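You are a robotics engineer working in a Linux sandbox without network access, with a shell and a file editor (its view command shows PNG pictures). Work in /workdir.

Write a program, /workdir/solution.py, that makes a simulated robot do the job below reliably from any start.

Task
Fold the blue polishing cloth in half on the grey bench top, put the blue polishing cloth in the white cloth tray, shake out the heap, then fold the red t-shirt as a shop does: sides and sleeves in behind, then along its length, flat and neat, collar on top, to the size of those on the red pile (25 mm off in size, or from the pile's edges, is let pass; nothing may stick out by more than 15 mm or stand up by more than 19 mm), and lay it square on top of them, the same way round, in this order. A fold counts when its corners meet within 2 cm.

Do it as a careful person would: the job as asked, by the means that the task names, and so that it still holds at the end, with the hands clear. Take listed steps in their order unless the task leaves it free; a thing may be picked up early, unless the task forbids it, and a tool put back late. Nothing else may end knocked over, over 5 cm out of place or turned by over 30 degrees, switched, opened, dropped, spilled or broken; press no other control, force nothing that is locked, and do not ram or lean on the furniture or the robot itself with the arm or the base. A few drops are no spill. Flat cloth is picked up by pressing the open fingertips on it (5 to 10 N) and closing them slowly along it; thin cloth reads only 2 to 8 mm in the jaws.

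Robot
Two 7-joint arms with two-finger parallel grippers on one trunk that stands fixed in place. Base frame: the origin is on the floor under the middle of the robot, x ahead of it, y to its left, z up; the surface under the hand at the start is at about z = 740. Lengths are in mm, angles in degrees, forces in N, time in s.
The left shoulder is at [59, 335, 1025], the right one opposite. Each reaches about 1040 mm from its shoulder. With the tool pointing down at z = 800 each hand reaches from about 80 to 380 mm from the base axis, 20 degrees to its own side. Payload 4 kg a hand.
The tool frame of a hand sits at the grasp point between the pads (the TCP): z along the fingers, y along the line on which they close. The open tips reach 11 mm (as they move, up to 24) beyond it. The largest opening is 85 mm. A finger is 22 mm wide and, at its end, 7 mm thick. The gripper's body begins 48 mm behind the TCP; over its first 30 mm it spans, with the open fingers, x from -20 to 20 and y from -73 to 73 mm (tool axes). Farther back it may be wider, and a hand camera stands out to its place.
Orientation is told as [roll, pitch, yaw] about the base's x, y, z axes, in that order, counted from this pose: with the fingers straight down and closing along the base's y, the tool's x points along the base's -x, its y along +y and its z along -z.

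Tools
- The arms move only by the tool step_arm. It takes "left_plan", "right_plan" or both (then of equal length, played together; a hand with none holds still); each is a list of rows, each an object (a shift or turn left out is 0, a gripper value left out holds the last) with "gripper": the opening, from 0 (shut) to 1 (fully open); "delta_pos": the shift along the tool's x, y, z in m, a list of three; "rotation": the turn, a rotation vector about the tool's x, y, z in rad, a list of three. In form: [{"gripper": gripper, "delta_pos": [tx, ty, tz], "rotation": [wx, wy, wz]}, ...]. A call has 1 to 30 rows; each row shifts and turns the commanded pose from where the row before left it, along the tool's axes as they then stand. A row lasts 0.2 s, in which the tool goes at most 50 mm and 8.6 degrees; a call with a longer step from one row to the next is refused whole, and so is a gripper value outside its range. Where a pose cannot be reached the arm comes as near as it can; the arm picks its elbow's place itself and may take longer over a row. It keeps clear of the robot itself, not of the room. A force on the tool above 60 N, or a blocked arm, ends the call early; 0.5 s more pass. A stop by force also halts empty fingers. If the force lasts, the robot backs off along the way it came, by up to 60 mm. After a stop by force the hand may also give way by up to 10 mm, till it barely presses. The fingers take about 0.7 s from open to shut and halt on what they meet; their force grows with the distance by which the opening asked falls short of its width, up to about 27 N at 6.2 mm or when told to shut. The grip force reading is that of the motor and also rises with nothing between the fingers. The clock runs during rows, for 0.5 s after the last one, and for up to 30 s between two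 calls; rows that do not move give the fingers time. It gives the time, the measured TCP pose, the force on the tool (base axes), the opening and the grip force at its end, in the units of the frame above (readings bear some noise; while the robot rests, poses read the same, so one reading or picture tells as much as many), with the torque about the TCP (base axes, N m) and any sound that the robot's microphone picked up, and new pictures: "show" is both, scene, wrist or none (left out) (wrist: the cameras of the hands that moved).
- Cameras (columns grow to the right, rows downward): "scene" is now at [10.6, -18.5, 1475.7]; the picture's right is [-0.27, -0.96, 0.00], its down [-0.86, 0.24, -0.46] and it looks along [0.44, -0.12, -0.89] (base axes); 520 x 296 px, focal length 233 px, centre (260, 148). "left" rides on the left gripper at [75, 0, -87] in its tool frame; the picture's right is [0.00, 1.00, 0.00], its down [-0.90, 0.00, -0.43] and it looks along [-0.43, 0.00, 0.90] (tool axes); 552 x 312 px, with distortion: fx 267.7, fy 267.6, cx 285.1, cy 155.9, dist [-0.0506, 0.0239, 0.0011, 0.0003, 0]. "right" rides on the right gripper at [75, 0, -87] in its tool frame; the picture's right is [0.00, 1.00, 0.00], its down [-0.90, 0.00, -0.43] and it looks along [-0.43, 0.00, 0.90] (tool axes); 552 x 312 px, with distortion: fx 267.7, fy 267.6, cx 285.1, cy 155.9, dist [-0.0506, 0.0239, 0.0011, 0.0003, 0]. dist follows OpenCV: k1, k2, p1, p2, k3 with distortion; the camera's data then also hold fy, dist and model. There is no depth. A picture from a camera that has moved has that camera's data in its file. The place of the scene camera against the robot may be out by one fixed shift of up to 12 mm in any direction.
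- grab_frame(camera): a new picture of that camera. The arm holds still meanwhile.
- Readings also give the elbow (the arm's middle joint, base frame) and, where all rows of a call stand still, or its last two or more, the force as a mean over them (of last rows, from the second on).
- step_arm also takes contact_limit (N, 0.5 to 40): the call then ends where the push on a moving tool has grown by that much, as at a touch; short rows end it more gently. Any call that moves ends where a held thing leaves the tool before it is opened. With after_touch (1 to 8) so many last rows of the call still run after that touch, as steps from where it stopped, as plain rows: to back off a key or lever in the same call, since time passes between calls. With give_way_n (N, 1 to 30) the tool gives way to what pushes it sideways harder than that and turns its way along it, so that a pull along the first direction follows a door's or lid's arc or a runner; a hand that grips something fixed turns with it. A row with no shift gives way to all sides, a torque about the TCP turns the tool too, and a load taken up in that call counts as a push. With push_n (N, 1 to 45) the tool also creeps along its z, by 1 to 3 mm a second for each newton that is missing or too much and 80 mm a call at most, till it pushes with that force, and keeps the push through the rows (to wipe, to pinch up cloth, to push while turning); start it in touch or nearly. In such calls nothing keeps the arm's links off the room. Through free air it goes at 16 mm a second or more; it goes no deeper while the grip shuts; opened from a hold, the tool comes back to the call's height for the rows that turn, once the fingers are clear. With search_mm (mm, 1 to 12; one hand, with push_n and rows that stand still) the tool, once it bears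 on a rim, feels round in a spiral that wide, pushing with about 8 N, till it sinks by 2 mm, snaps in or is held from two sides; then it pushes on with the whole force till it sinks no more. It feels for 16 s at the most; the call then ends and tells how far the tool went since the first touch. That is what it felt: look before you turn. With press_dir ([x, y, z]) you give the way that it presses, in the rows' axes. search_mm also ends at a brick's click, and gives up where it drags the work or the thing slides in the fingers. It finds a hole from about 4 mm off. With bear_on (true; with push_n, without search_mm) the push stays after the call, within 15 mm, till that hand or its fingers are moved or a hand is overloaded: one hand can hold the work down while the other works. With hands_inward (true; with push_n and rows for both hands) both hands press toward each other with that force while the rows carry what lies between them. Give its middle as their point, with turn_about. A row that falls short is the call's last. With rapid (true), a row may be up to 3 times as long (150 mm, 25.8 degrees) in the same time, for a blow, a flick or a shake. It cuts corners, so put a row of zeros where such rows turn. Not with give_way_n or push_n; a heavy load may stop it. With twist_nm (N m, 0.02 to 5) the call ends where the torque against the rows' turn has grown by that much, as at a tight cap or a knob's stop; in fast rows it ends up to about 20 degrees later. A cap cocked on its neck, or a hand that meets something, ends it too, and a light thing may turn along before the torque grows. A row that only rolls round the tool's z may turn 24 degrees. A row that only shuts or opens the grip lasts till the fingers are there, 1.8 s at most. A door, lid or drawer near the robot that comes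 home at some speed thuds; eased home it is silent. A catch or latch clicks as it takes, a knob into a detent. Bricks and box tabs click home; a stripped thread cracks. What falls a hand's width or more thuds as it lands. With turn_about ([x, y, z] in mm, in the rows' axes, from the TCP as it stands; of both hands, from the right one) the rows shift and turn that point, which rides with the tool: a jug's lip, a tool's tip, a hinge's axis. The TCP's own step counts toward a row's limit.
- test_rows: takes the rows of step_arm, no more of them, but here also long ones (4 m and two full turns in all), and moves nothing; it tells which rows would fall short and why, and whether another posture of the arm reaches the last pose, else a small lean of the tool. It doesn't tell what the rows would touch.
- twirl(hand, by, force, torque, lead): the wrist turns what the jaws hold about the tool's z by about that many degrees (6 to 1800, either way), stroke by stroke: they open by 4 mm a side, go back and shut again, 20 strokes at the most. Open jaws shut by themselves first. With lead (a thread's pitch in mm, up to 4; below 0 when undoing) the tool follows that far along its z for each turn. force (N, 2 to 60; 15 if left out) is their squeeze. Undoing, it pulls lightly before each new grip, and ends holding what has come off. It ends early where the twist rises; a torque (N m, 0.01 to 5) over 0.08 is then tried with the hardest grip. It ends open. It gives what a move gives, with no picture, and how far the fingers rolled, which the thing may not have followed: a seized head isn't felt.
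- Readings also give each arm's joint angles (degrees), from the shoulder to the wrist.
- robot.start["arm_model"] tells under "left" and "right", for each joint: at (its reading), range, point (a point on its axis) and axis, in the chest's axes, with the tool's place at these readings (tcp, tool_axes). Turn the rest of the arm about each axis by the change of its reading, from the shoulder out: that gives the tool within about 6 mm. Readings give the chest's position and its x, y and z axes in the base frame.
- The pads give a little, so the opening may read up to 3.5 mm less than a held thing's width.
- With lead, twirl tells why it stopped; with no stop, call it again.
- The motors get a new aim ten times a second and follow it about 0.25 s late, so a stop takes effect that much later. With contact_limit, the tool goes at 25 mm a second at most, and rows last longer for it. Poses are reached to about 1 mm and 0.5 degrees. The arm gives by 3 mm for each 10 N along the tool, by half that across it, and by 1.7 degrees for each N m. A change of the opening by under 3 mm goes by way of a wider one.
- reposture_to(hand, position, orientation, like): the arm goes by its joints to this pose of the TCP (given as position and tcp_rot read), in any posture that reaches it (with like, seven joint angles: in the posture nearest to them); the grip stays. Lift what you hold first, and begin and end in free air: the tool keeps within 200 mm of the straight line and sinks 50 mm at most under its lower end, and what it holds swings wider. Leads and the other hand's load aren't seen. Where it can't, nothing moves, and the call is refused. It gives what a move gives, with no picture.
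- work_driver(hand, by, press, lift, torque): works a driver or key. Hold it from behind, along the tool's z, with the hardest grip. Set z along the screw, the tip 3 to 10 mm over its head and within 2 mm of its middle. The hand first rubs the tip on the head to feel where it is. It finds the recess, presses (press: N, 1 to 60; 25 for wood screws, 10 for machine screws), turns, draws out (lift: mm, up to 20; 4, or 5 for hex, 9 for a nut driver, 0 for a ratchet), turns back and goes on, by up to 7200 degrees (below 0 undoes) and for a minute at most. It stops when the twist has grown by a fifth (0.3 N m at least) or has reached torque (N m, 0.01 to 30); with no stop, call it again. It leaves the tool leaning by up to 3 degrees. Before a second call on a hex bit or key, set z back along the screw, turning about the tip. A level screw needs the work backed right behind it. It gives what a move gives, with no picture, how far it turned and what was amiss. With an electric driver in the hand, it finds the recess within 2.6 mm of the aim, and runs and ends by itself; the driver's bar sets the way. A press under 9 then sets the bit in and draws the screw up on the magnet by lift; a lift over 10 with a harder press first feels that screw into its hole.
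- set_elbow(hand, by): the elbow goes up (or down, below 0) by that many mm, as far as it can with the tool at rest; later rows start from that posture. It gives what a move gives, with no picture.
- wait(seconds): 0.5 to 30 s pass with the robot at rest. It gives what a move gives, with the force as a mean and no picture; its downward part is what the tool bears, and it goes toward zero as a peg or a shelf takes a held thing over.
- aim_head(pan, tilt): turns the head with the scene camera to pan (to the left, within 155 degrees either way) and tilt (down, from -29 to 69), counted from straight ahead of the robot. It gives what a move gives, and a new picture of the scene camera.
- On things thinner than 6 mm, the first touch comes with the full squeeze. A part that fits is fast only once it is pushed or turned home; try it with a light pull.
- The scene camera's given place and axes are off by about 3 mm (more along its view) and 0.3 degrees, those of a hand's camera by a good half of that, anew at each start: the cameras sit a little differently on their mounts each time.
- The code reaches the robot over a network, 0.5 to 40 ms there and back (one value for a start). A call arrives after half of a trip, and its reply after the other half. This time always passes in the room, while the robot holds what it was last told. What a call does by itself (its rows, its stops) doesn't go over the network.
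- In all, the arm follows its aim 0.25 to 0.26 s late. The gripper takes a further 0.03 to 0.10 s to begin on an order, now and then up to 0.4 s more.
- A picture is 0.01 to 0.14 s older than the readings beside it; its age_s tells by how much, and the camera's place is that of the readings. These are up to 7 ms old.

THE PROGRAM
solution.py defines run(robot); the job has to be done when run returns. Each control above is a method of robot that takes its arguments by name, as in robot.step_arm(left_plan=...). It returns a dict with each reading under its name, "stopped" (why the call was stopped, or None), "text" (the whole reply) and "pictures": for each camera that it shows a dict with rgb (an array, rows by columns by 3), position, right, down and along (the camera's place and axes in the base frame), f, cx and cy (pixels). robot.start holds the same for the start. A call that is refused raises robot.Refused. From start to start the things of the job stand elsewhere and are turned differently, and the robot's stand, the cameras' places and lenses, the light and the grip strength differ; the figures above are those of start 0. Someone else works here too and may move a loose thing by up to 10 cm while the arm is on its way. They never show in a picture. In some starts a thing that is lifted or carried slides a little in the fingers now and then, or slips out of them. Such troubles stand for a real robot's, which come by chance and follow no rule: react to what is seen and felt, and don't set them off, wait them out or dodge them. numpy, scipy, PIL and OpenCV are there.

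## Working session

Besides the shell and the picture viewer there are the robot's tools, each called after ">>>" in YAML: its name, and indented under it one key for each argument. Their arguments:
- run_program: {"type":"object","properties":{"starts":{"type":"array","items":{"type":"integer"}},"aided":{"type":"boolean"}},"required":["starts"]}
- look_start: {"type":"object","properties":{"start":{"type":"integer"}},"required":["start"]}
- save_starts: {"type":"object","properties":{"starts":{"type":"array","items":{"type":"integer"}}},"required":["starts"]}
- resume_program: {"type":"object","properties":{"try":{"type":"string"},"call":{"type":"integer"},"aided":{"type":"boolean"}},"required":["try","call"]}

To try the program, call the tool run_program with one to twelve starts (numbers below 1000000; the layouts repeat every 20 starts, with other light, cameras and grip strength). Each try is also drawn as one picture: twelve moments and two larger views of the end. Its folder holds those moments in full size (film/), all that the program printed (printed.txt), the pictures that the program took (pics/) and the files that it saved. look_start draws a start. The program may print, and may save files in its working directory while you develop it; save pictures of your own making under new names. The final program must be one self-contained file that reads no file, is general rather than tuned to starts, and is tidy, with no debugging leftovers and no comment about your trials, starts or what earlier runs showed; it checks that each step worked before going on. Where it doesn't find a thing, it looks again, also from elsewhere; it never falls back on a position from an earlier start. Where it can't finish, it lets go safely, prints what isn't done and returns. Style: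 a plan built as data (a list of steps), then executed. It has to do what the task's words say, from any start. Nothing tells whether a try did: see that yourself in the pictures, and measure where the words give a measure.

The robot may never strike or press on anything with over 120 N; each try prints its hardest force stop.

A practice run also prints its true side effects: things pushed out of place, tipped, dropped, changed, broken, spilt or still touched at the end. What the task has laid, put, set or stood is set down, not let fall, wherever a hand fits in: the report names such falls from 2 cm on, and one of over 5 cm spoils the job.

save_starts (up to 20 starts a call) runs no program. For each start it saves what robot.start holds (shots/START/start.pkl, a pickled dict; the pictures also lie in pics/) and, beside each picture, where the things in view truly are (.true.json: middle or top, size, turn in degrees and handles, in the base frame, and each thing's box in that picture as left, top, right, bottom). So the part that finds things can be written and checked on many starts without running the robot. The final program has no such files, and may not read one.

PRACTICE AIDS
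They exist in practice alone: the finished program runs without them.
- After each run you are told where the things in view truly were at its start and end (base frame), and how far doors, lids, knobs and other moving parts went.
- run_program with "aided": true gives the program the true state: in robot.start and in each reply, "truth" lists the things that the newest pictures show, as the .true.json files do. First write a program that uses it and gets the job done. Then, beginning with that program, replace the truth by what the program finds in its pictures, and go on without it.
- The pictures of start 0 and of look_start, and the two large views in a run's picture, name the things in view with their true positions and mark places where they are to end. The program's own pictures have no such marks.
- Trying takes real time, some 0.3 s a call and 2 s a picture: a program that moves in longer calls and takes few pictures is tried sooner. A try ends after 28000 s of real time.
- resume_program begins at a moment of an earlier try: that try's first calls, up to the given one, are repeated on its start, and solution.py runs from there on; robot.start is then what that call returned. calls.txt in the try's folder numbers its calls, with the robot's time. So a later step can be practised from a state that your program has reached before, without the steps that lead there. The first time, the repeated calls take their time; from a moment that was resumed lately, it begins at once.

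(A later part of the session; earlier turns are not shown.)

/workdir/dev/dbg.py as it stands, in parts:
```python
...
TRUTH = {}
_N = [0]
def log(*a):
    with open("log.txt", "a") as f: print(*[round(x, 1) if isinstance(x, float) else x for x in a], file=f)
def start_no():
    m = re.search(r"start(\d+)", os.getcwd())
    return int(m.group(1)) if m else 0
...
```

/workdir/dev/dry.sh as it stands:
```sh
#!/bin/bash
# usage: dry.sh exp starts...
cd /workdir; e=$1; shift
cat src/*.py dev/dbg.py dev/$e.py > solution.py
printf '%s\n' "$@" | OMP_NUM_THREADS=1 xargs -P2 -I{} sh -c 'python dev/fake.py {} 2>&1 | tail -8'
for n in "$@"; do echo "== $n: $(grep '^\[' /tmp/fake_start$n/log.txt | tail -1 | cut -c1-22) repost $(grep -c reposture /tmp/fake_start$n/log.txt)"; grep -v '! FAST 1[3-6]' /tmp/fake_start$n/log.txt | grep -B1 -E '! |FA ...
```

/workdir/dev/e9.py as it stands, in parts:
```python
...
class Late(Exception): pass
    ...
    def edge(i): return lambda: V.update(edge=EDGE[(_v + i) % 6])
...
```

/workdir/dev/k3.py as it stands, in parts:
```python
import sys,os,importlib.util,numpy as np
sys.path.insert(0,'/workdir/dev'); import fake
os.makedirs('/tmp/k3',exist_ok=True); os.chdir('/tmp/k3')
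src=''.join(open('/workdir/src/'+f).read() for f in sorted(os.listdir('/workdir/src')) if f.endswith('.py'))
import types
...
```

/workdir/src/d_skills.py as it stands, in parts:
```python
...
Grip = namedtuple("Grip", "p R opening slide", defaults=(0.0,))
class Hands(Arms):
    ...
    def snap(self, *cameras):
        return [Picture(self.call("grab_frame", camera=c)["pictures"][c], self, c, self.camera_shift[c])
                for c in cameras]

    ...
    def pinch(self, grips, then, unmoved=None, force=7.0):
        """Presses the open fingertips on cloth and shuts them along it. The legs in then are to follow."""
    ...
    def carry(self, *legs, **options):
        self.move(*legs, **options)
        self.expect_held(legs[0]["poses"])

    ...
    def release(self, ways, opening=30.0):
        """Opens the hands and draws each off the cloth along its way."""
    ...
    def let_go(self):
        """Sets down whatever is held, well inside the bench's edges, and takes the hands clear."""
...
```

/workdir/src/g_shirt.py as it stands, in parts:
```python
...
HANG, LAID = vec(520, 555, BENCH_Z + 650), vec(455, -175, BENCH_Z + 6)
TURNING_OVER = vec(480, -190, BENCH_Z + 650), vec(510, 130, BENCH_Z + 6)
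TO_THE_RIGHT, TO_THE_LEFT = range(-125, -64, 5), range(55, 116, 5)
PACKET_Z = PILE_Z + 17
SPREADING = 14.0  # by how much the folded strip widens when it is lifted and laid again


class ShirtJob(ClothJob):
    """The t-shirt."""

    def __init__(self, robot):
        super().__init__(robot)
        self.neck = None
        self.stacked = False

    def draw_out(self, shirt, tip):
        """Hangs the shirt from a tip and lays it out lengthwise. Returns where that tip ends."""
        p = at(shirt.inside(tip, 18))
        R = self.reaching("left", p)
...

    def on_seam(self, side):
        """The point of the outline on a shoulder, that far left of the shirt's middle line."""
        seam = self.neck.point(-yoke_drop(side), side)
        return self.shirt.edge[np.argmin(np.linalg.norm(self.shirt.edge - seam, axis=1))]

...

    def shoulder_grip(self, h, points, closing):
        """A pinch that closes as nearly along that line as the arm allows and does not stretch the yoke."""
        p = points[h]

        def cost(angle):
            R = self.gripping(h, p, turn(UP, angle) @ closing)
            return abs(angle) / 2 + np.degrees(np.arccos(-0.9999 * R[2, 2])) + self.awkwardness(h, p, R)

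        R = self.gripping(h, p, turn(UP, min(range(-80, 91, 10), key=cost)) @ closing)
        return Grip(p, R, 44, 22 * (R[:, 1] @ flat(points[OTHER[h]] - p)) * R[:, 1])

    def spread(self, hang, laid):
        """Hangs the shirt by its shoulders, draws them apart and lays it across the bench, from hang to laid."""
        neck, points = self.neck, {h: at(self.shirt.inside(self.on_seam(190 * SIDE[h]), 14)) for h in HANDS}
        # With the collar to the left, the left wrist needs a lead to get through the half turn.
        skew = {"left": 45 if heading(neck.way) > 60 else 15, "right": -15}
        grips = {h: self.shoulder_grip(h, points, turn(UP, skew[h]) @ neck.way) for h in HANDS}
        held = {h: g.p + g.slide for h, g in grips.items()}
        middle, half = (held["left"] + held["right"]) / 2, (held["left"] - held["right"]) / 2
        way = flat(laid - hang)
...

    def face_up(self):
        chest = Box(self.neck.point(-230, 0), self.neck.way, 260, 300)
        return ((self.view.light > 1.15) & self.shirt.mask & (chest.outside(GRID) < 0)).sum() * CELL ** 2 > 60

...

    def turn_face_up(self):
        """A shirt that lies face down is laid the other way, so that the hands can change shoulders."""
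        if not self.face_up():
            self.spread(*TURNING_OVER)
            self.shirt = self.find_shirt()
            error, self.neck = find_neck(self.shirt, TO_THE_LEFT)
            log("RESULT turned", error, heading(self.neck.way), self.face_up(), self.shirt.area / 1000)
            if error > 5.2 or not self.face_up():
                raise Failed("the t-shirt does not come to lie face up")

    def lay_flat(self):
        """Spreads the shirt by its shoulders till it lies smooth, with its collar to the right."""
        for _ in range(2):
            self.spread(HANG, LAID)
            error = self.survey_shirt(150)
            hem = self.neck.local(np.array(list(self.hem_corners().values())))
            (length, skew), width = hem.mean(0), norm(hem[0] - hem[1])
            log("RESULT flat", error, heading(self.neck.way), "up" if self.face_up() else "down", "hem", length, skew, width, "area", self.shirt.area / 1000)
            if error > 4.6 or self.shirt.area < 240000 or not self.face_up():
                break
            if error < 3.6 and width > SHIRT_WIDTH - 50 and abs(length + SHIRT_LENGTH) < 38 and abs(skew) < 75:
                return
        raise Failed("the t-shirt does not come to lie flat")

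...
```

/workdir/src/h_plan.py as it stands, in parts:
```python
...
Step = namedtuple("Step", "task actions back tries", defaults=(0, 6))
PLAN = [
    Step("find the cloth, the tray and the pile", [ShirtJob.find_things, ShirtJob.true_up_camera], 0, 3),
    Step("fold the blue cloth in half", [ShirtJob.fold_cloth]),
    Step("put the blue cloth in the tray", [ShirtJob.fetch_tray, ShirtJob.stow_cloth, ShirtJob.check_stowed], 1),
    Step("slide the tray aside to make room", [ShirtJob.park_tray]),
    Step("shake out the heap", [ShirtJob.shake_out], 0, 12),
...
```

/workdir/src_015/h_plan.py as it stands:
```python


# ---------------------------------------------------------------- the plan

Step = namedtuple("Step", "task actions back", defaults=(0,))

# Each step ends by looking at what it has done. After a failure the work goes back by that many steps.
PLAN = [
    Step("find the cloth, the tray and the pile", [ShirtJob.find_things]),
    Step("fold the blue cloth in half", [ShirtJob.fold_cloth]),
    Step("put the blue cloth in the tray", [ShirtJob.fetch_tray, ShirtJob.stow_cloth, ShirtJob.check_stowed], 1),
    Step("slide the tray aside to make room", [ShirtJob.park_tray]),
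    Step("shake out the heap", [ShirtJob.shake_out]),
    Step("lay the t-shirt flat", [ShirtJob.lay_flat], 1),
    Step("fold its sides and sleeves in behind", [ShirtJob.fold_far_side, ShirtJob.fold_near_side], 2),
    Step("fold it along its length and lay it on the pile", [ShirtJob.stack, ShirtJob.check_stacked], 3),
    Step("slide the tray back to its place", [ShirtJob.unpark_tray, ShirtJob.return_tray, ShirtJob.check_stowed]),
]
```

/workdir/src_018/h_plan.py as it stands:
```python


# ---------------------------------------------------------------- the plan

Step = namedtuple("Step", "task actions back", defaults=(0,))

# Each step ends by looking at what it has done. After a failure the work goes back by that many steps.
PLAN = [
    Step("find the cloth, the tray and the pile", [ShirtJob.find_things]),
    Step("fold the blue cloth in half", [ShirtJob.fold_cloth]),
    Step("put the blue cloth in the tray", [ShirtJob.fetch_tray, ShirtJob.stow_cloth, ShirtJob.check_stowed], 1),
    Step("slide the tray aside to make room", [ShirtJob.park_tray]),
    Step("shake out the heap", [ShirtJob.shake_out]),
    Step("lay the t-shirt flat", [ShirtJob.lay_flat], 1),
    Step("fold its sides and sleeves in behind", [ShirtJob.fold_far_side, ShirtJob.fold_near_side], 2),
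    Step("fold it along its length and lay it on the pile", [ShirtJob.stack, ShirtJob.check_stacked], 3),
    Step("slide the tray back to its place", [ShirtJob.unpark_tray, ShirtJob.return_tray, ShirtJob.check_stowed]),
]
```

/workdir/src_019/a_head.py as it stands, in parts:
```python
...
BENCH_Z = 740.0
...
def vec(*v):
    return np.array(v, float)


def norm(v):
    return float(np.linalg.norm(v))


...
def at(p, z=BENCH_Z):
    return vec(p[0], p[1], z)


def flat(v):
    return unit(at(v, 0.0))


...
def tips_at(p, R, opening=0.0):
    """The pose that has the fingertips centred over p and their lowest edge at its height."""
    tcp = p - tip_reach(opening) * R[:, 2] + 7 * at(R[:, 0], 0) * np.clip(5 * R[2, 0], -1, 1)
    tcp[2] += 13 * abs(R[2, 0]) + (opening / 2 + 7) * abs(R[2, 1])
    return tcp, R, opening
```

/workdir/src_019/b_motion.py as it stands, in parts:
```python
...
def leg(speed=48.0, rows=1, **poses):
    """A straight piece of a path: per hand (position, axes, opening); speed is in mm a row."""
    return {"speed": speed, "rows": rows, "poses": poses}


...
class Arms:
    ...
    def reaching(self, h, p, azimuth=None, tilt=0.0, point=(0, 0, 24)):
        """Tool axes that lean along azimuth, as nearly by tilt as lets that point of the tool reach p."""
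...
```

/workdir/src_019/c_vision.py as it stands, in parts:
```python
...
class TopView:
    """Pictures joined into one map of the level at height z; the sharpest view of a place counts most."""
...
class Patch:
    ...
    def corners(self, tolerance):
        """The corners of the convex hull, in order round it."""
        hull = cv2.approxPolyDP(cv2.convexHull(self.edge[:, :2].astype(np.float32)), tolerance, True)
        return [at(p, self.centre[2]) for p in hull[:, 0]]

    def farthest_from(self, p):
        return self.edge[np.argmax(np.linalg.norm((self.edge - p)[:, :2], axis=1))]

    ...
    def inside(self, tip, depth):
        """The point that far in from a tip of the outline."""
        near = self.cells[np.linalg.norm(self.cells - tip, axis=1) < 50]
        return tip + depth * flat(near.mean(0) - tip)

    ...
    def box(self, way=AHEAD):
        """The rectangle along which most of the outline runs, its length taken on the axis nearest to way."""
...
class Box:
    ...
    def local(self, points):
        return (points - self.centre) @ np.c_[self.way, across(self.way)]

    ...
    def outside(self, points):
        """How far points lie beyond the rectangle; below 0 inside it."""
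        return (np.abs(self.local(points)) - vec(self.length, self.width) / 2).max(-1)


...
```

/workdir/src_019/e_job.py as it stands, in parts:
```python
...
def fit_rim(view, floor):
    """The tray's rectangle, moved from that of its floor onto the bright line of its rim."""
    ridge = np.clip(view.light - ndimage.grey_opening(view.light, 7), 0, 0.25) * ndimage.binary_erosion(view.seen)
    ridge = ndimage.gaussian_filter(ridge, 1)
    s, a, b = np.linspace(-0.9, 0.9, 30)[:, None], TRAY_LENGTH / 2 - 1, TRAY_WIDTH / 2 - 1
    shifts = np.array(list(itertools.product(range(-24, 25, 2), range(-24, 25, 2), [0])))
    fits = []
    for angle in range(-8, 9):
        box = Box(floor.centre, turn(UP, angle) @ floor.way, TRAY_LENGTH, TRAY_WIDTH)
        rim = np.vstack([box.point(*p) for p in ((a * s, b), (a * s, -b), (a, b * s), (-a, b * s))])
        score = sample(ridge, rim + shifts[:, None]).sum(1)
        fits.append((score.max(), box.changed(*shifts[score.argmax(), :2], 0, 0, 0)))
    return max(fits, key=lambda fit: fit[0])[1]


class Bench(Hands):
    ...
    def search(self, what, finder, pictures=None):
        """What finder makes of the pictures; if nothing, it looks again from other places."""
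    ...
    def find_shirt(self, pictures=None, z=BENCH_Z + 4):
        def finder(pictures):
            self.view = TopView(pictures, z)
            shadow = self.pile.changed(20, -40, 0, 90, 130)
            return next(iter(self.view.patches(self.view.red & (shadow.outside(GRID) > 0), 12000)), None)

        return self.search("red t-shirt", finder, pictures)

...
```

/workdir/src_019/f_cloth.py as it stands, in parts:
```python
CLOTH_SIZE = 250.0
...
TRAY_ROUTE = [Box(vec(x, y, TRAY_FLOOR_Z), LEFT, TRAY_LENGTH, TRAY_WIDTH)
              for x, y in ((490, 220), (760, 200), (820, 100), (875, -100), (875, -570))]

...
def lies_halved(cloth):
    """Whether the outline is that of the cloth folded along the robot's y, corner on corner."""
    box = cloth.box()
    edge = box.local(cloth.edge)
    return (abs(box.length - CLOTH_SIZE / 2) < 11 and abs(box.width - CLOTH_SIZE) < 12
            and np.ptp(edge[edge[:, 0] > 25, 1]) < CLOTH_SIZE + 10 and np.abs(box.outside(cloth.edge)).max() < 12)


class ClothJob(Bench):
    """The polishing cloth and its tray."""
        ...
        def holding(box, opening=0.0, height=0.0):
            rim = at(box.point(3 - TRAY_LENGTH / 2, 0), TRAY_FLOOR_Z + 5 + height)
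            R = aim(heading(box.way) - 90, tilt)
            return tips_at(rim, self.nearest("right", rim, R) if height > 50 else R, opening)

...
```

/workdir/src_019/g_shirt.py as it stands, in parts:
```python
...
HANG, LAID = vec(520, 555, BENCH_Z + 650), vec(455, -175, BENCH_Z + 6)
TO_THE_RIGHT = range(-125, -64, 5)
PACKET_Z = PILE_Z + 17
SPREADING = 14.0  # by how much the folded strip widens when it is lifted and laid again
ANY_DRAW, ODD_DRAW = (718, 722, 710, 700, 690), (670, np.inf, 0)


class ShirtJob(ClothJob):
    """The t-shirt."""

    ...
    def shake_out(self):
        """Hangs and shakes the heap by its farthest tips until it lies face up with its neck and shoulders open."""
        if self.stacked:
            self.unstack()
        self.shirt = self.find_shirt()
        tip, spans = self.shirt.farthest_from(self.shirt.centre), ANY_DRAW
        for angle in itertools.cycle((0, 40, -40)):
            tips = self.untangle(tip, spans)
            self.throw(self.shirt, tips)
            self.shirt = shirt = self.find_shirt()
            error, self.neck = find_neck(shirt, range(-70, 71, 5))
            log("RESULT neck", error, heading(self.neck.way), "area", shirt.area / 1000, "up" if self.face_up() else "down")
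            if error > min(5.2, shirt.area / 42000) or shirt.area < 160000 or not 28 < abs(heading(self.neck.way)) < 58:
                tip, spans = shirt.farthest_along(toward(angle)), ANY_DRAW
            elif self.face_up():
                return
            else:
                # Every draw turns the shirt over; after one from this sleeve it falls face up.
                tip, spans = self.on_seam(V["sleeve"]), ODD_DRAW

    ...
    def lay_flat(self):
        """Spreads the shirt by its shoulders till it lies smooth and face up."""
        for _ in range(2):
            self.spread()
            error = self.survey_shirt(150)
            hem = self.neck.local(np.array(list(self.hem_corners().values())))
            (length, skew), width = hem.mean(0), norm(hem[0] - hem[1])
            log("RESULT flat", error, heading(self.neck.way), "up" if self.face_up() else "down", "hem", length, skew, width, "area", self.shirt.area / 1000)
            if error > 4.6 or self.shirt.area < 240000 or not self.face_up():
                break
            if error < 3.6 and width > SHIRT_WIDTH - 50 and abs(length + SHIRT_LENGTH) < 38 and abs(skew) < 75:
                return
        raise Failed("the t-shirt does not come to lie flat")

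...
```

```bash
cd /workdir; cat > dev/dstat3.py <<'E'
import sys,re,numpy as np,glob
rows=[]
for run in sys.argv[1:]:
  for d in sorted(glob.glob(f'/workdir/runs/{run}_start*')):
    C=None; call=''; seq=[]; L=open(d+'/log.txt').read().split('\n')
    for i,l in enumerate(L):
        m=re.match(r'.*T shirt (\S+) neck (\S+)',l)
        if m:
            C=np.array(eval(m[1])+[eval(m[2])],float)
            if 'draw_out/carry' in call: seq.append((P,C))
        if l.startswith('['):
            call=l; m=re.search(r'\| l (\S+)',l)
            if m: P=np.array(eval(m[1]),float)
        if 'draw_out/pinch' in l: seq=[]
        if ' see v' in l: v=l.split()[1][:4]
        if l.startswith('RESULT span'):
            top=[s for s in seq if s[0][2]>1500 and s[0][0]>780]
            if not top: continue
            P1,C1=top[-1]; P2,C2=seq[-1]
            D1=np.linalg.norm(C1-P1,axis=1); D2=np.linalg.norm((C2-P2)[:,:2],axis=1)
            k=D1.argmax(); w=(P2-P1)[:2]; w/=np.linalg.norm(w); A=np.array([w,[-w[1],w[0]]])
            if D1[k]>720: rows.append((round(D2[k]-D1[k]),f"{run}:{d.split('start')[1]}:{v}",'hHSsN'[D1.argmin()],round(D1[k]),'off',(A@(C1[k]-P1)[:2]).round(),'z',C1[k,2]-740,'end',(A@(C2[k]-P1)[:2]).round(),C2[k,2]-740))
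for r in sorted(rows,key=lambda r:(r[2],r[0])): print(*r)
E
python dev/dstat3.py 018 019 | sed 's/  */ /g; s/\.0//g; s/\.//g' | grep -v ' N '
```

```text
-176 018:85:v157 H 745 off [22 72] z 97 end [297 -4] 1
-175 018:84:v136 H 750 off [ 10 124] z 98 end [297 67] 1
-129 018:84:v187 H 732 off [53 15] z 108 end [265 12] 1
-105 019:102:v164 H 740 off [-1 -9] z 98 end [242 -26] 2
-63 019:103:v119 H 758 off [-20 -38] z 81 end [182 -41] 3
-53 018:95:v124 H 722 off [-21 53] z 114 end [196 -52] 3
-26 019:102:v251 H 738 off [-58 31] z 105 end [163 45] 8
-159 018:89:v083 S 730 off [26 80] z 112 end [295 -8] 1
-159 018:91:v167 S 772 off [ 21 118] z 75 end [261 94] 1
-153 018:91:v252 S 763 off [78 73] z 82 end [267 96] 3
-153 019:105:v127 S 780 off [69 -5] z 65 end [245 33] 6
-150 018:85:v083 S 728 off [-32 27] z 104 end [293 -11] 2
-140 018:89:v153 S 791 off [ 63 -45] z 49 end [216 -0] 2
-137 019:98:v307 S 791 off [39 31] z 48 end [221 -12] 2
-135 019:103:v090 S 731 off [32 40] z 105 end [292 60] 1
-131 019:105:v097 S 734 off [ 2 21] z 103 end [281 9] 4
-130 019:98:v118 S 764 off [47 -9] z 74 end [245 22] 2
-121 018:90:v130 S 773 off [ 6 110] z 71 end [214 48] 3
-113 019:102:v101 S 752 off [-93 104] z 98 end [246 62] 2
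-102 018:95:v168 S 798 off [-46 61] z 46 end [171 -22] 2
-99 019:98:v258 S 803 off [-31 42] z 33 end [176 -43] 1
-97 018:91:v082 S 732 off [52 0] z 106 end [235 -12] 2
-94 018:85:v111 S 775 off [-22 73] z 64 end [185 -19] 2
-93 018:87:v124 S 769 off [-10 103] z 78 end [197 85] 2
-86 018:90:v247 S 779 off [16 36] z 59 end [177 -37] 2
-84 018:87:v168 S 771 off [ 31 130] z 78 end [185 90] 4
-83 018:90:v175 S 779 off [20 87] z 65 end [173 45] 7
-70 019:104:v167 S 774 off [-24 51] z 66 end [173 26] 2
-66 018:91:v125 S 740 off [ 46 -61] z 104 end [196 -45] 2
-56 018:90:v086 S 750 off [-93 98] z 101 end [173 52] 2
-55 019:105:v187 S 796 off [-63 148] z 60 end [143 102] 2
-53 018:88:v098 S 772 off [-34 -54] z 68 end [153 -45] 2
-49 018:92:v083 S 745 off [ 42 -87] z 95 end [179 -90] 1
-47 018:86:v082 S 762 off [48 95] z 86 end [156 68] 2
-42 018:87:v227 S 756 off [-92 64] z 91 end [154 -17] 11
-41 018:84:v078 S 740 off [-68 117] z 112 end [170 60] 2
-40 018:87:v080 S 757 off [-33 147] z 96 end [156 84] 6
-40 019:96:v089 S 739 off [-85 80] z 107 end [180 86] 2
-38 019:106:v098 S 753 off [-51 143] z 103 end [169 117] 2
-33 018:94:v085 S 757 off [38 57] z 85 end [147 75] 2
-31 018:95:v211 S 778 off [-34 8] z 66 end [122 36] 2
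-30 019:107:v090 S 757 off [ 7 108] z 95 end [151 90] 2
-27 019:104:v098 S 733 off [-4 34] z 102 end [171 56] 11
-27 019:96:v178 S 752 off [-107 -15] z 97 end [ 163 -143] 6
-26 019:100:v206 S 756 off [-28 -13] z 82 end [142 44] 5
-25 019:101:v101 S 742 off [-57 -7] z 97 end [161 -54] 11
-24 019:100:v099 S 747 off [-46 -22] z 92 end [152 -23] 17
-22 019:99:v094 S 740 off [-66 26] z 104 end [164 -59] 18
-17 018:95:v081 S 738 off [-49 24] z 102 end [147 -54] 22
-113 018:84:v092 h 769 off [83 39] z 72 end [217 65] 1
-112 018:87:v182 h 769 off [67 1] z 74 end [207 6] 1
-108 019:100:v296 h 743 off [-16 89] z 101 end [246 67] 3
-95 019:102:v205 h 764 off [-90 40] z 82 end [207 20] 1
-91 018:87:v138 h 759 off [ 17 141] z 93 end [207 125] 1
-73 018:87:v094 h 784 off [-11 86] z 63 end [156 47] 9
-66 018:85:v201 h 730 off [ 56 -40] z 108 end [200 -34] 1
-48 018:90:v101 h 788 off [-77 116] z 65 end [129 97] 3
-40 019:100:v175 h 756 off [-78 37] z 88 end [161 2] 6
-36 018:95:v181 h 759 off [-45 130] z 90 end [143 33] 5
-34 019:96:v149 h 790 off [ 25 -62] z 51 end [123 -67] 1
-33 018:91:v223 h 764 off [-28 131] z 86 end [136 85] 11
-27 019:102:v116 h 772 off [-55 130] z 81 end [157 193] 10
-26 018:91:v138 h 760 off [-45 125] z 92 end [132 66] 6
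-24 019:98:v192 h 727 off [-30 -50] z 107 end [ 191 -159] 1
-165 019:98:v159 s 754 off [ 53 -34] z 85 end [292 -38] 1
-149 019:98:v292 s 772 off [81 11] z 70 end [254 53] 12
-144 018:89:v167 s 777 off [-18 75] z 66 end [235 11] 1
-138 018:95:v112 s 787 off [-32 60] z 53 end [224 -57] 1
-130 019:100:v269 s 763 off [-61 139] z 90 end [253 115] 4
-128 019:102:v150 s 779 off [-30 99] z 66 end [231 94] 2
-124 019:100:v133 s 791 off [-23 21] z 50 end [213 -5] 8
-123 019:100:v159 s 729 off [-130 6] z 119 end [272 -74] 2
-122 018:85:v097 s 785 off [ 21 -50] z 55 end [206 -75] 2
-120 018:85:v143 s 789 off [-57 45] z 54 end [195 10] 2
-116 018:84:v202 s 762 off [60 74] z 83 end [226 56] 5
-116 019:105:v112 s 786 off [-54 30] z 56 end [205 -3] 2
-113 019:98:v132 s 772 off [-37 -55] z 64 end [221 -55] 2
-106 018:95:v137 s 780 off [-137 20] z 70 end [ 202 -112] 2
-104 018:89:v096 s 772 off [-23 23] z 68 end [200 -37] 2
-98 019:103:v105 s 786 off [32 49] z 59 end [195 -70] 2
-78 018:91:v180 s 775 off [-25 145] z 72 end [183 129] 2
-73 018:91:v096 s 788 off [-23 -36] z 50 end [151 13] 2
-69 018:84:v121 s 777 off [-98 64] z 68 end [173 129] 17
-46 018:90:v215 s 774 off [-82 101] z 76 end [148 114] 4
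-42 018:90:v144 s 798 off [-7 63] z 44 end [109 59] 14
```

```bash
cd /workdir; cp -r src src_020; cat > /tmp/p.py <<'E'
import sys; sys.path.insert(0,'/workdir/dev')
from ed import *
g='/workdir/src/g_shirt.py'
s=open(g).read(); o=open('/workdir/src_019/g_shirt.py').read()
def part(t,a,b): i=t.index(a); return t[i:t.index(b,i)]
s=s.replace(part(s,'    def spread(self','    def face_up'),part(o,'    def spread(self','    def face_up'))
s=s.replace(part(s,'    def turn_face_up','    def lay_flat'),'')
s=s.replace('self.spread(HANG, LAID)','self.spread()')
s=s.replace(part(s,'TURNING_OVER =','PACKET_Z'),'TO_THE_RIGHT = range(-125, -64, 5)\n')
s=s.replace(part(s,'    def on_seam','    def shoulder_grip'),part(o,'    def on_seam','    def shoulder_grip').replace('V["sleeve"]','310'))
s=s.replace('\n\n\nclass ShirtJob','\nANY_DRAW, ODD_DRAW = (718, 722, 710, 700, 690), (670, np.inf, 0)\n\n\nclass ShirtJob')
s=s.replace('SPREADING = 14.0','SPREADING = 18.0')
open(g,'w').write(s)
def rep(f,a,b):
    f='/workdir/src/'+f; t=open(f).read(); assert t.count(a)==1,a; open(f,'w').write(t.replace(a,b))
rep('e_job.py','range(-24, 25, 2), range(-24, 25, 2)','range(-30, 31, 2), range(-30, 31, 2)')
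rep('e_job.py','range(-8, 9)','range(-18, 19)')
rep('f_cloth.py','(875, -570)','(875, -535)')
rep('f_cloth.py','''    edge = box.local(cloth.edge)
    return (abs(box.length - CLOTH_SIZE / 2) < 11 and abs(box.width - CLOTH_SIZE) < 12
            and np.ptp(edge[edge[:, 0] > 25, 1]) < CLOTH_SIZE + 10 and np.abs(box.outside(cloth.edge)).max() < 12)''',
'''    edge, beyond = box.local(cloth.edge), box.outside(cloth.edge)
    return (abs(box.length - CLOTH_SIZE / 2) < 15 and abs(box.width - CLOTH_SIZE) < 16
            and np.ptp(edge[edge[:, 0] > 25, 1]) < CLOTH_SIZE + 15 and beyond.max() < 16 and beyond.min() > -24)''')
E
python /tmp/p.py; for n in 108 112 115; do grep -A1 'STEP shake_out' runs/020_start$n/log.txt | sed -n 2p | cut -c1-40; done
cat > dev/e15.py <<'E'

_v = start_no() % 12
def log_side(j, picture): pass
LIMIT = 2300
PATHS = {
 "arc": [(890, 420, 815, 80, 22), (720, 410, 745, 75, 40), (570, 340, 670, 70, 40), (470, 140, 450, 55, 48)],
 "line": [(885, 430, 810, 80, 22), (700, 196, 670, 70, 40), (521, -31, 330, 45, 48)],
 "bow": [(890, 390, 815, 80, 22), (720, 410, 750, 75, 40), (560, 390, 690, 70, 40), (470, 300, 630, 65, 40), (410, 60, 360, 48, 48)],
 "edge": [(620, 660, 830, 78, 35), (620, 660, 650, 70, 40), (560, 470, 630, 65, 40), (440, 80, 330, 45, 48)]}
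def draws(j):
    j.shirt = j.find_shirt()
    tip = j.shirt.farthest_from(j.shirt.centre)
    for grip in range(9 if time.time() - _T0 > 100 else 1):
        p = at(j.shirt.inside(tip, 18)); R = j.reaching("left", p)
        end = vec(325, -280, BENCH_Z + 10); end[1] += max(0, 100 - j.pile.outside(end))
        for k in range(4):
            if time.time() - _T0 > LIMIT: return j.let_go()
            name = list(PATHS)[(k + _v // 2 + grip) % 4]
            path = [leg(v, left=j.holding("left", vec(x, y, BENCH_Z + z), t)) for x, y, z, t, v in PATHS[name]] + [leg(left=j.holding("left", end, 25))]
            up = [leg(left=tips_at(vec(min(p[0], 700), p[1], BENCH_Z + 200), R)),
                  leg(left=j.holding("left", vec(600, (p[1] + 300) / 2, BENCH_Z + 620), 60)),
                  leg(left=j.holding("left", vec(690, 320, BENCH_Z + 830), 80, 0))]
            if k == 0: j.pinch({"left": Grip(p, R, 50)}, up + path)
            j.carry(*up[k > 0:], path[0])
            T = TRUTH.get("red t-shirt")
            if T: D1 = np.linalg.norm(np.array(T["own_corners"] + [T["neck"]]) - j.tips("left"), axis=1)
            j.carry(*path[1:])
            if T:
                T = TRUTH["red t-shirt"]; C = np.array(T["own_corners"] + [T["neck"]]); i = D1.argmax()
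                log("RESULT draw", name, "hHSsN"[D1.argmin()], round(D1[i]), round(norm(C[i] - j.tips("left")) - D1[i]), C[i])
                pic = j.snap("scene")
                cv2.imwrite(f"d{_N[0]:03d}_{name}.jpg", np.clip(TopView(pic, 744).colour * 140, 0, 255).astype(np.uint8)[::-1, ::-1, ::-1])
            p = end
        j.release({"left": flat(end - vec(500, 130, 0))}, 50)
        j.shirt = shirt = j.find_shirt()
        tips = max(itertools.combinations(shirt.corners(1), 2), key=lambda pair: norm(pair[0] - pair[1]))
        log("RESULT span", norm(tips[0] - tips[1]))
        tip = shirt.farthest_from(end)
        if grip == 0 and _v % 2 and T:
            C = np.array(TRUTH["red t-shirt"]["own_corners"])[[1, 3]]
            d = np.linalg.norm((shirt.edge[:, None] - C)[..., :2], axis=2); tip = shirt.edge[d.min(1).argmin()]
PLAN[4:] = [Step("draws", [draws])]
class Stop(Exception): pass
def _stop(*a): raise Stop()
ClothJob.open_cloth = _stop
_run = run
def run(robot):
    try: _run(robot)
    except Stop: log("RESULT stop")
E
LINES_MAX=12 dev/dry.sh e15 0 3 4 7
```

```text
[77 151s t=150.1] begin/reposture repost
[73 158s t=147.0] begin/reposture repost
[74 160s t=149.1] begin/reposture repost
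    sp=importlib.util.spec_from_file_location('S','/workdir/solution.py'); S=importlib.util.module_from_spec(sp); sp.loader.exec_module(S)
                                                                                                                  ~~~~~~~~~~~~~~~~~~~~~^^^
  File "<frozen importlib._bootstrap_external>", line 1023, in exec_module
  File "<frozen importlib._bootstrap>", line 488, in _call_with_frames_removed
  File "/workdir/solution.py", line 1527, in <module>
    Step("lay the t-shirt flat and face up", [ShirtJob.turn_face_up, ShirtJob.lay_flat], 1, 10),
                                              ^^^^^^^^^^^^^^^^^^^^^
AttributeError: type object 'ShirtJob' has no attribute 'turn_face_up'
    sp=importlib.util.spec_from_file_location('S','/workdir/solution.py'); S=importlib.util.module_from_spec(sp); sp.loader.exec_module(S)
                                                                                                                  ~~~~~~~~~~~~~~~~~~~~~^^^
  File "<frozen importlib._bootstrap_external>", line 1023, in exec_module
  File "<frozen importlib._bootstrap>", line 488, in _call_with_frames_removed
  File "/workdir/solution.py", line 1527, in <module>
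    Step("lay the t-shirt flat and face up", [ShirtJob.turn_face_up, ShirtJob.lay_flat], 1, 10),
                                              ^^^^^^^^^^^^^^^^^^^^^
AttributeError: type object 'ShirtJob' has no attribute 'turn_face_up'
    sp=importlib.util.spec_from_file_location('S','/workdir/solution.py'); S=importlib.util.module_from_spec(sp); sp.loader.exec_module(S)
                                                                                                                  ~~~~~~~~~~~~~~~~~~~~~^^^
  File "<frozen importlib._bootstrap_external>", line 1023, in exec_module
  File "<frozen importlib._bootstrap>", line 488, in _call_with_frames_removed
  File "/workdir/solution.py", line 1527, in <module>
    Step("lay the t-shirt flat and face up", [ShirtJob.turn_face_up, ShirtJob.lay_flat], 1, 10),
                                              ^^^^^^^^^^^^^^^^^^^^^
AttributeError: type object 'ShirtJob' has no attribute 'turn_face_up'
    sp=importlib.util.spec_from_file_location('S','/workdir/solution.py'); S=importlib.util.module_from_spec(sp); sp.loader.exec_module(S)
                                                                                                                  ~~~~~~~~~~~~~~~~~~~~~^^^
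  File "<frozen importlib._bootstrap_external>", line 1023, in exec_module
  File "<frozen importlib._bootstrap>", line 488, in _call_with_frames_removed
  File "/workdir/solution.py", line 1527, in <module>
    Step("lay the t-shirt flat and face up", [ShirtJob.turn_face_up, ShirtJob.lay_flat], 1, 10),
                                              ^^^^^^^^^^^^^^^^^^^^^
AttributeError: type object 'ShirtJob' has no attribute 'turn_face_up'
== 0:  repost 
== 3:  repost 
== 4:  repost 
== 7:  repost grep: /tmp/fake_start0/log.txt: No such file or directory
grep: /tmp/fake_start0/log.txt: No such file or directory
grep: /tmp/fake_start0/log.txt: No such file or directory
grep: /tmp/fake_start3/log.txt: No such file or directory
grep: /tmp/fake_start3/log.txt: No such file or directory
grep: /tmp/fake_start3/log.txt: No such file or directory
grep: /tmp/fake_start4/log.txt: No such file or directory
grep: /tmp/fake_start4/log.txt: No such file or directory
grep: /tmp/fake_start4/log.txt: No such file or directory
grep: /tmp/fake_start7/log.txt: No such file or directory
grep: /tmp/fake_start7/log.txt: No such file or directory
grep: /tmp/fake_start7/log.txt: No such file or directory
```

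```bash
cd /workdir; sed -i 's/\[ShirtJob.turn_face_up, ShirtJob.lay_flat\]/[ShirtJob.lay_flat]/' src/h_plan.py; sed -i 's/LIMIT = 2300/LIMIT = 1900/; s/range(9 if time.time() - _T0 > 100 else 1)/range(1 if "fake" in os.getcwd() else 9)/' dev/e15.py; LINES_MAX=12 dev/dry.sh e15 0 3 4 7; grep -E 'draws|RESULT' /tmp/fake_start0/log.txt | tail -16 | cut -c1-150
```

```text
The job is done.
The job is done.
The job is done.
The job is done.
== 0: [98 10s t=198.6] overv repost 6
[93] draws/carry 6 | l [600,640,1587] j[-175,-21,-93,38,-63,62,22] 
    ! MISS left 12 
[96] draws/release 10 | l [314,-301,934] j[-80,-64,-95,75,-80,74,43]
   plan cost parts 143.4 0.1 gap 123.0 0 12 shelf (-238, 11) (-238, 0)
[98] overview/begin 1 | l [502,468,1176] j[-56,34,-41,53,-14,105,96] | r [500,-325,1172] j[-34,19,-15,72,-32,95,98]
   plan cost 143.5
== 3: [98 11s t=200.7] overv repost 6
[96] draws/release 10 | l [314,-301,934] j[-87,-48,-126,75,-53,53,34]
   plan cost parts 113.2 0.1 gap 115.8 1 12 shelf (-238, 11) (-238, 0)
[98] overview/begin 1 | l [502,467,1176] j[-64,56,-103,53,30,108,65] | r [500,-325,1172] j[-34,19,-15,72,-32,95,98]
   plan cost 113.3
== 4: [104 10s t=253.9] over repost 11
[60] stow_cloth/release 15 | l [421,317,937] j[69,7,73,131,-17,29,-73] | r [418,122,938] j[63,33,-4,90,39,51,1] 
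    ! FAST 20
[102] draws/release 10 | l [314,-283,934] j[-87,-47,-126,79,-53,52,36]
   plan cost parts 104.3 0.1 gap 123.7 1 12 shelf (-238, 11) (-238, 0)
[104] overview/begin 1 | l [502,467,1176] j[-64,56,-103,53,30,108,65] | r [500,-325,1172] j[-34,19,-15,72,-32,95,98]
   plan cost 104.5
== 7: [98 10s t=199.4] overv repost 6
[96] draws/release 10 | l [314,-301,934] j[-102,-41,-158,76,-23,42,17]
   plan cost parts 49.7 0.1 gap 122.9 0 12 shelf (-238, 11) (-238, 0)
[98] overview/begin 1 | l [502,467,1176] j[-64,56,-103,53,30,108,65] | r [500,-325,1172] j[-34,19,-15,72,-32,95,98]
   plan cost 49.8
[82 10s t=136.3] draws/carry 6 | l [865,417,1563] F[0.0,0.0,0.0] o3.0 j[-3,31,9,38,-20,10,14]
[83 10s t=142.8] draws/carry 30 | l [343,-214,842] F[0.0,0.0,0.0] o3.0 j[48,42,-25,101,64,20,-59]
[84 10s t=143.7] draws/carry 2 | l [324,-276,777] F[0.0,0.0,0.0] o3.0 j[49,55,-31,88,60,27,-47]
[85 10s t=150.2] draws/carry 30 | l [773,378,1572] F[0.0,0.0,0.0] o3.0 j[-23,21,-37,44,33,30,-16]
[86 10s t=151.7] draws/carry 5 | l [861,427,1559] F[0.0,0.0,0.0] o3.0 j[-16,32,-27,35,41,17,-23]
[87 10s t=157.8] draws/carry 28 | l [324,-276,777] F[0.0,0.0,0.0] o3.0 j[48,55,-32,88,61,27,-48]
[88 10s t=164.3] draws/carry 30 | l [786,361,1573] F[0.0,0.0,0.0] o3.0 j[-20,22,-36,44,36,27,-19]
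[89 10s t=165.6] draws/carry 4 | l [865,388,1564] F[0.0,0.0,0.0] o3.0 j[-14,32,-27,36,43,15,-26]
[90 10s t=172.1] draws/carry 30 | l [380,-20,1037] F[0.0,0.0,0.0] o3.0 j[-58,-13,-94,122,-48,20,45]
[91 10s t=174.6] draws/carry 10 | l [324,-276,777] F[0.0,0.0,0.0] o3.0 j[-93,-57,-139,88,-69,34,54]
[92 10s t=181.1] draws/carry 30 | l [636,476,1587] F[0.0,0.0,0.0] o3.0 j[-152,-16,-96,42,-51,59,20]
[93 10s t=182.8] draws/carry 6 | l [600,640,1587] F[0.0,0.0,0.0] o3.0 j[-175,-21,-93,38,-63,62,22] 
[94 10s t=189.3] draws/carry 30 | l [345,-186,888] F[0.0,0.0,0.0] o3.0 j[-75,-63,-93,105,-92,64,63]
[95 10s t=190.6] draws/carry 4 | l [324,-277,777] F[0.0,0.0,0.0] o3.0 j[-80,-75,-103,87,-95,63,58]
[96 10s t=193.1] draws/release 10 | l [314,-301,934] F[0.0,0.0,0.0] o50.0 j[-80,-64,-95,75,-80,74,43]
RESULT span 268.1
```

```bash
cd /workdir; python - <<'E'
import re
s=open('dev/e15.py').read()
i=s.index('PATHS = {'); k=s.index('def draws')
s=s[:i]+'''PATHS = {
 "arc": [(890, 420, 815, 80, 22), (720, 410, 745, 68, 46), (575, 335, 670, 50, 46), (480, 140, 450, 35, 48)],
 "line": [(885, 430, 810, 80, 22), (700, 196, 670, 70, 42), (521, -31, 330, 45, 48)],
 "bow": [(890, 390, 815, 80, 22), (720, 420, 750, 68, 46), (560, 400, 690, 50, 46), (480, 300, 630, 38, 48), (430, 60, 360, 25, 48)],
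 "edge": [(650, 650, 825, 75, 35), (650, 650, 650, 60, 45), (600, 470, 630, 50, 48), (470, 80, 330, 30, 48)]}
'''+s[k:]
s=s.replace('BENCH_Z + 620), 60))','BENCH_Z + 620), 55))')
open('dev/e15.py','w').write(s)
E
LINES_MAX=12 dev/dry.sh e15 0 3 5 7; grep -E 'draws|RESULT' /tmp/fake_start0/log.txt | tail -16 | cut -c1-150
```

```text
The job is done.
The job is done.
The job is done.
The job is done.
== 0: [97 10s t=196.6] overv repost 6
== 3: [97 11s t=198.5] overv repost 6
== 5: [101 10s t=250.0] over repost 10
[58] stow_cloth/release 15 | l [421,317,937] j[68,7,73,131,-17,29,-73] | r [418,122,938] j[55,35,-16,89,47,55,-5] 
    ! FAST 21
== 7: [97 10s t=196.3] overv repost 6
[81 10s t=134.6] draws/carry 30 | l [776,373,1574] F[0.0,0.0,0.0] o3.0 j[4,17,14,47,-13,25,8]
[82 10s t=136.1] draws/carry 5 | l [865,417,1563] F[0.0,0.0,0.0] o3.0 j[-3,31,8,38,-19,10,13]
[83 10s t=142.6] draws/carry 30 | l [334,-247,809] F[0.0,0.0,0.0] o3.0 j[59,45,-10,94,26,17,-24]
[84 10s t=143.3] draws/carry 1 | l [324,-276,777] F[0.0,0.0,0.0] o3.0 j[60,51,-11,88,26,18,-22]
[85 10s t=149.8] draws/carry 30 | l [773,378,1572] F[0.0,0.0,0.0] o3.0 j[-3,17,3,45,-3,27,2]
[86 10s t=151.3] draws/carry 5 | l [861,427,1559] F[0.0,0.0,0.0] o3.0 j[-6,30,3,36,-5,15,3]
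[87 10s t=157.4] draws/carry 28 | l [324,-276,777] F[0.0,0.0,0.0] o3.0 j[60,51,-11,88,26,18,-22]
[88 10s t=163.9] draws/carry 30 | l [786,361,1573] F[0.0,0.0,0.0] o3.0 j[-1,19,2,45,-3,24,2]
[89 10s t=165.2] draws/carry 4 | l [865,388,1564] F[0.0,0.0,0.0] o3.0 j[-4,30,2,37,-4,13,3]
[90 10s t=171.7] draws/carry 30 | l [342,-215,841] F[0.0,0.0,0.0] o3.0 j[53,41,-16,97,32,21,-29]
[91 10s t=172.6] draws/carry 2 | l [324,-276,777] F[0.0,0.0,0.0] o3.0 j[58,52,-15,88,35,19,-29]
[92 10s t=179.1] draws/carry 30 | l [645,512,1584] F[0.0,0.0,0.0] o3.0 j[-18,9,-1,42,0,49,0]
[93 10s t=180.4] draws/carry 4 | l [630,639,1582] F[0.0,0.0,0.0] o3.0 j[-27,14,4,35,-3,50,1]
[94 10s t=186.9] draws/carry 30 | l [324,-276,777] F[0.0,0.0,0.0] o3.0 j[55,52,-19,88,43,21,-35]
[95 10s t=189.4] draws/release 10 | l [314,-301,934] F[0.0,0.0,0.0] o50.0 j[51,43,-32,76,34,44,-25]
RESULT span 268.1
```

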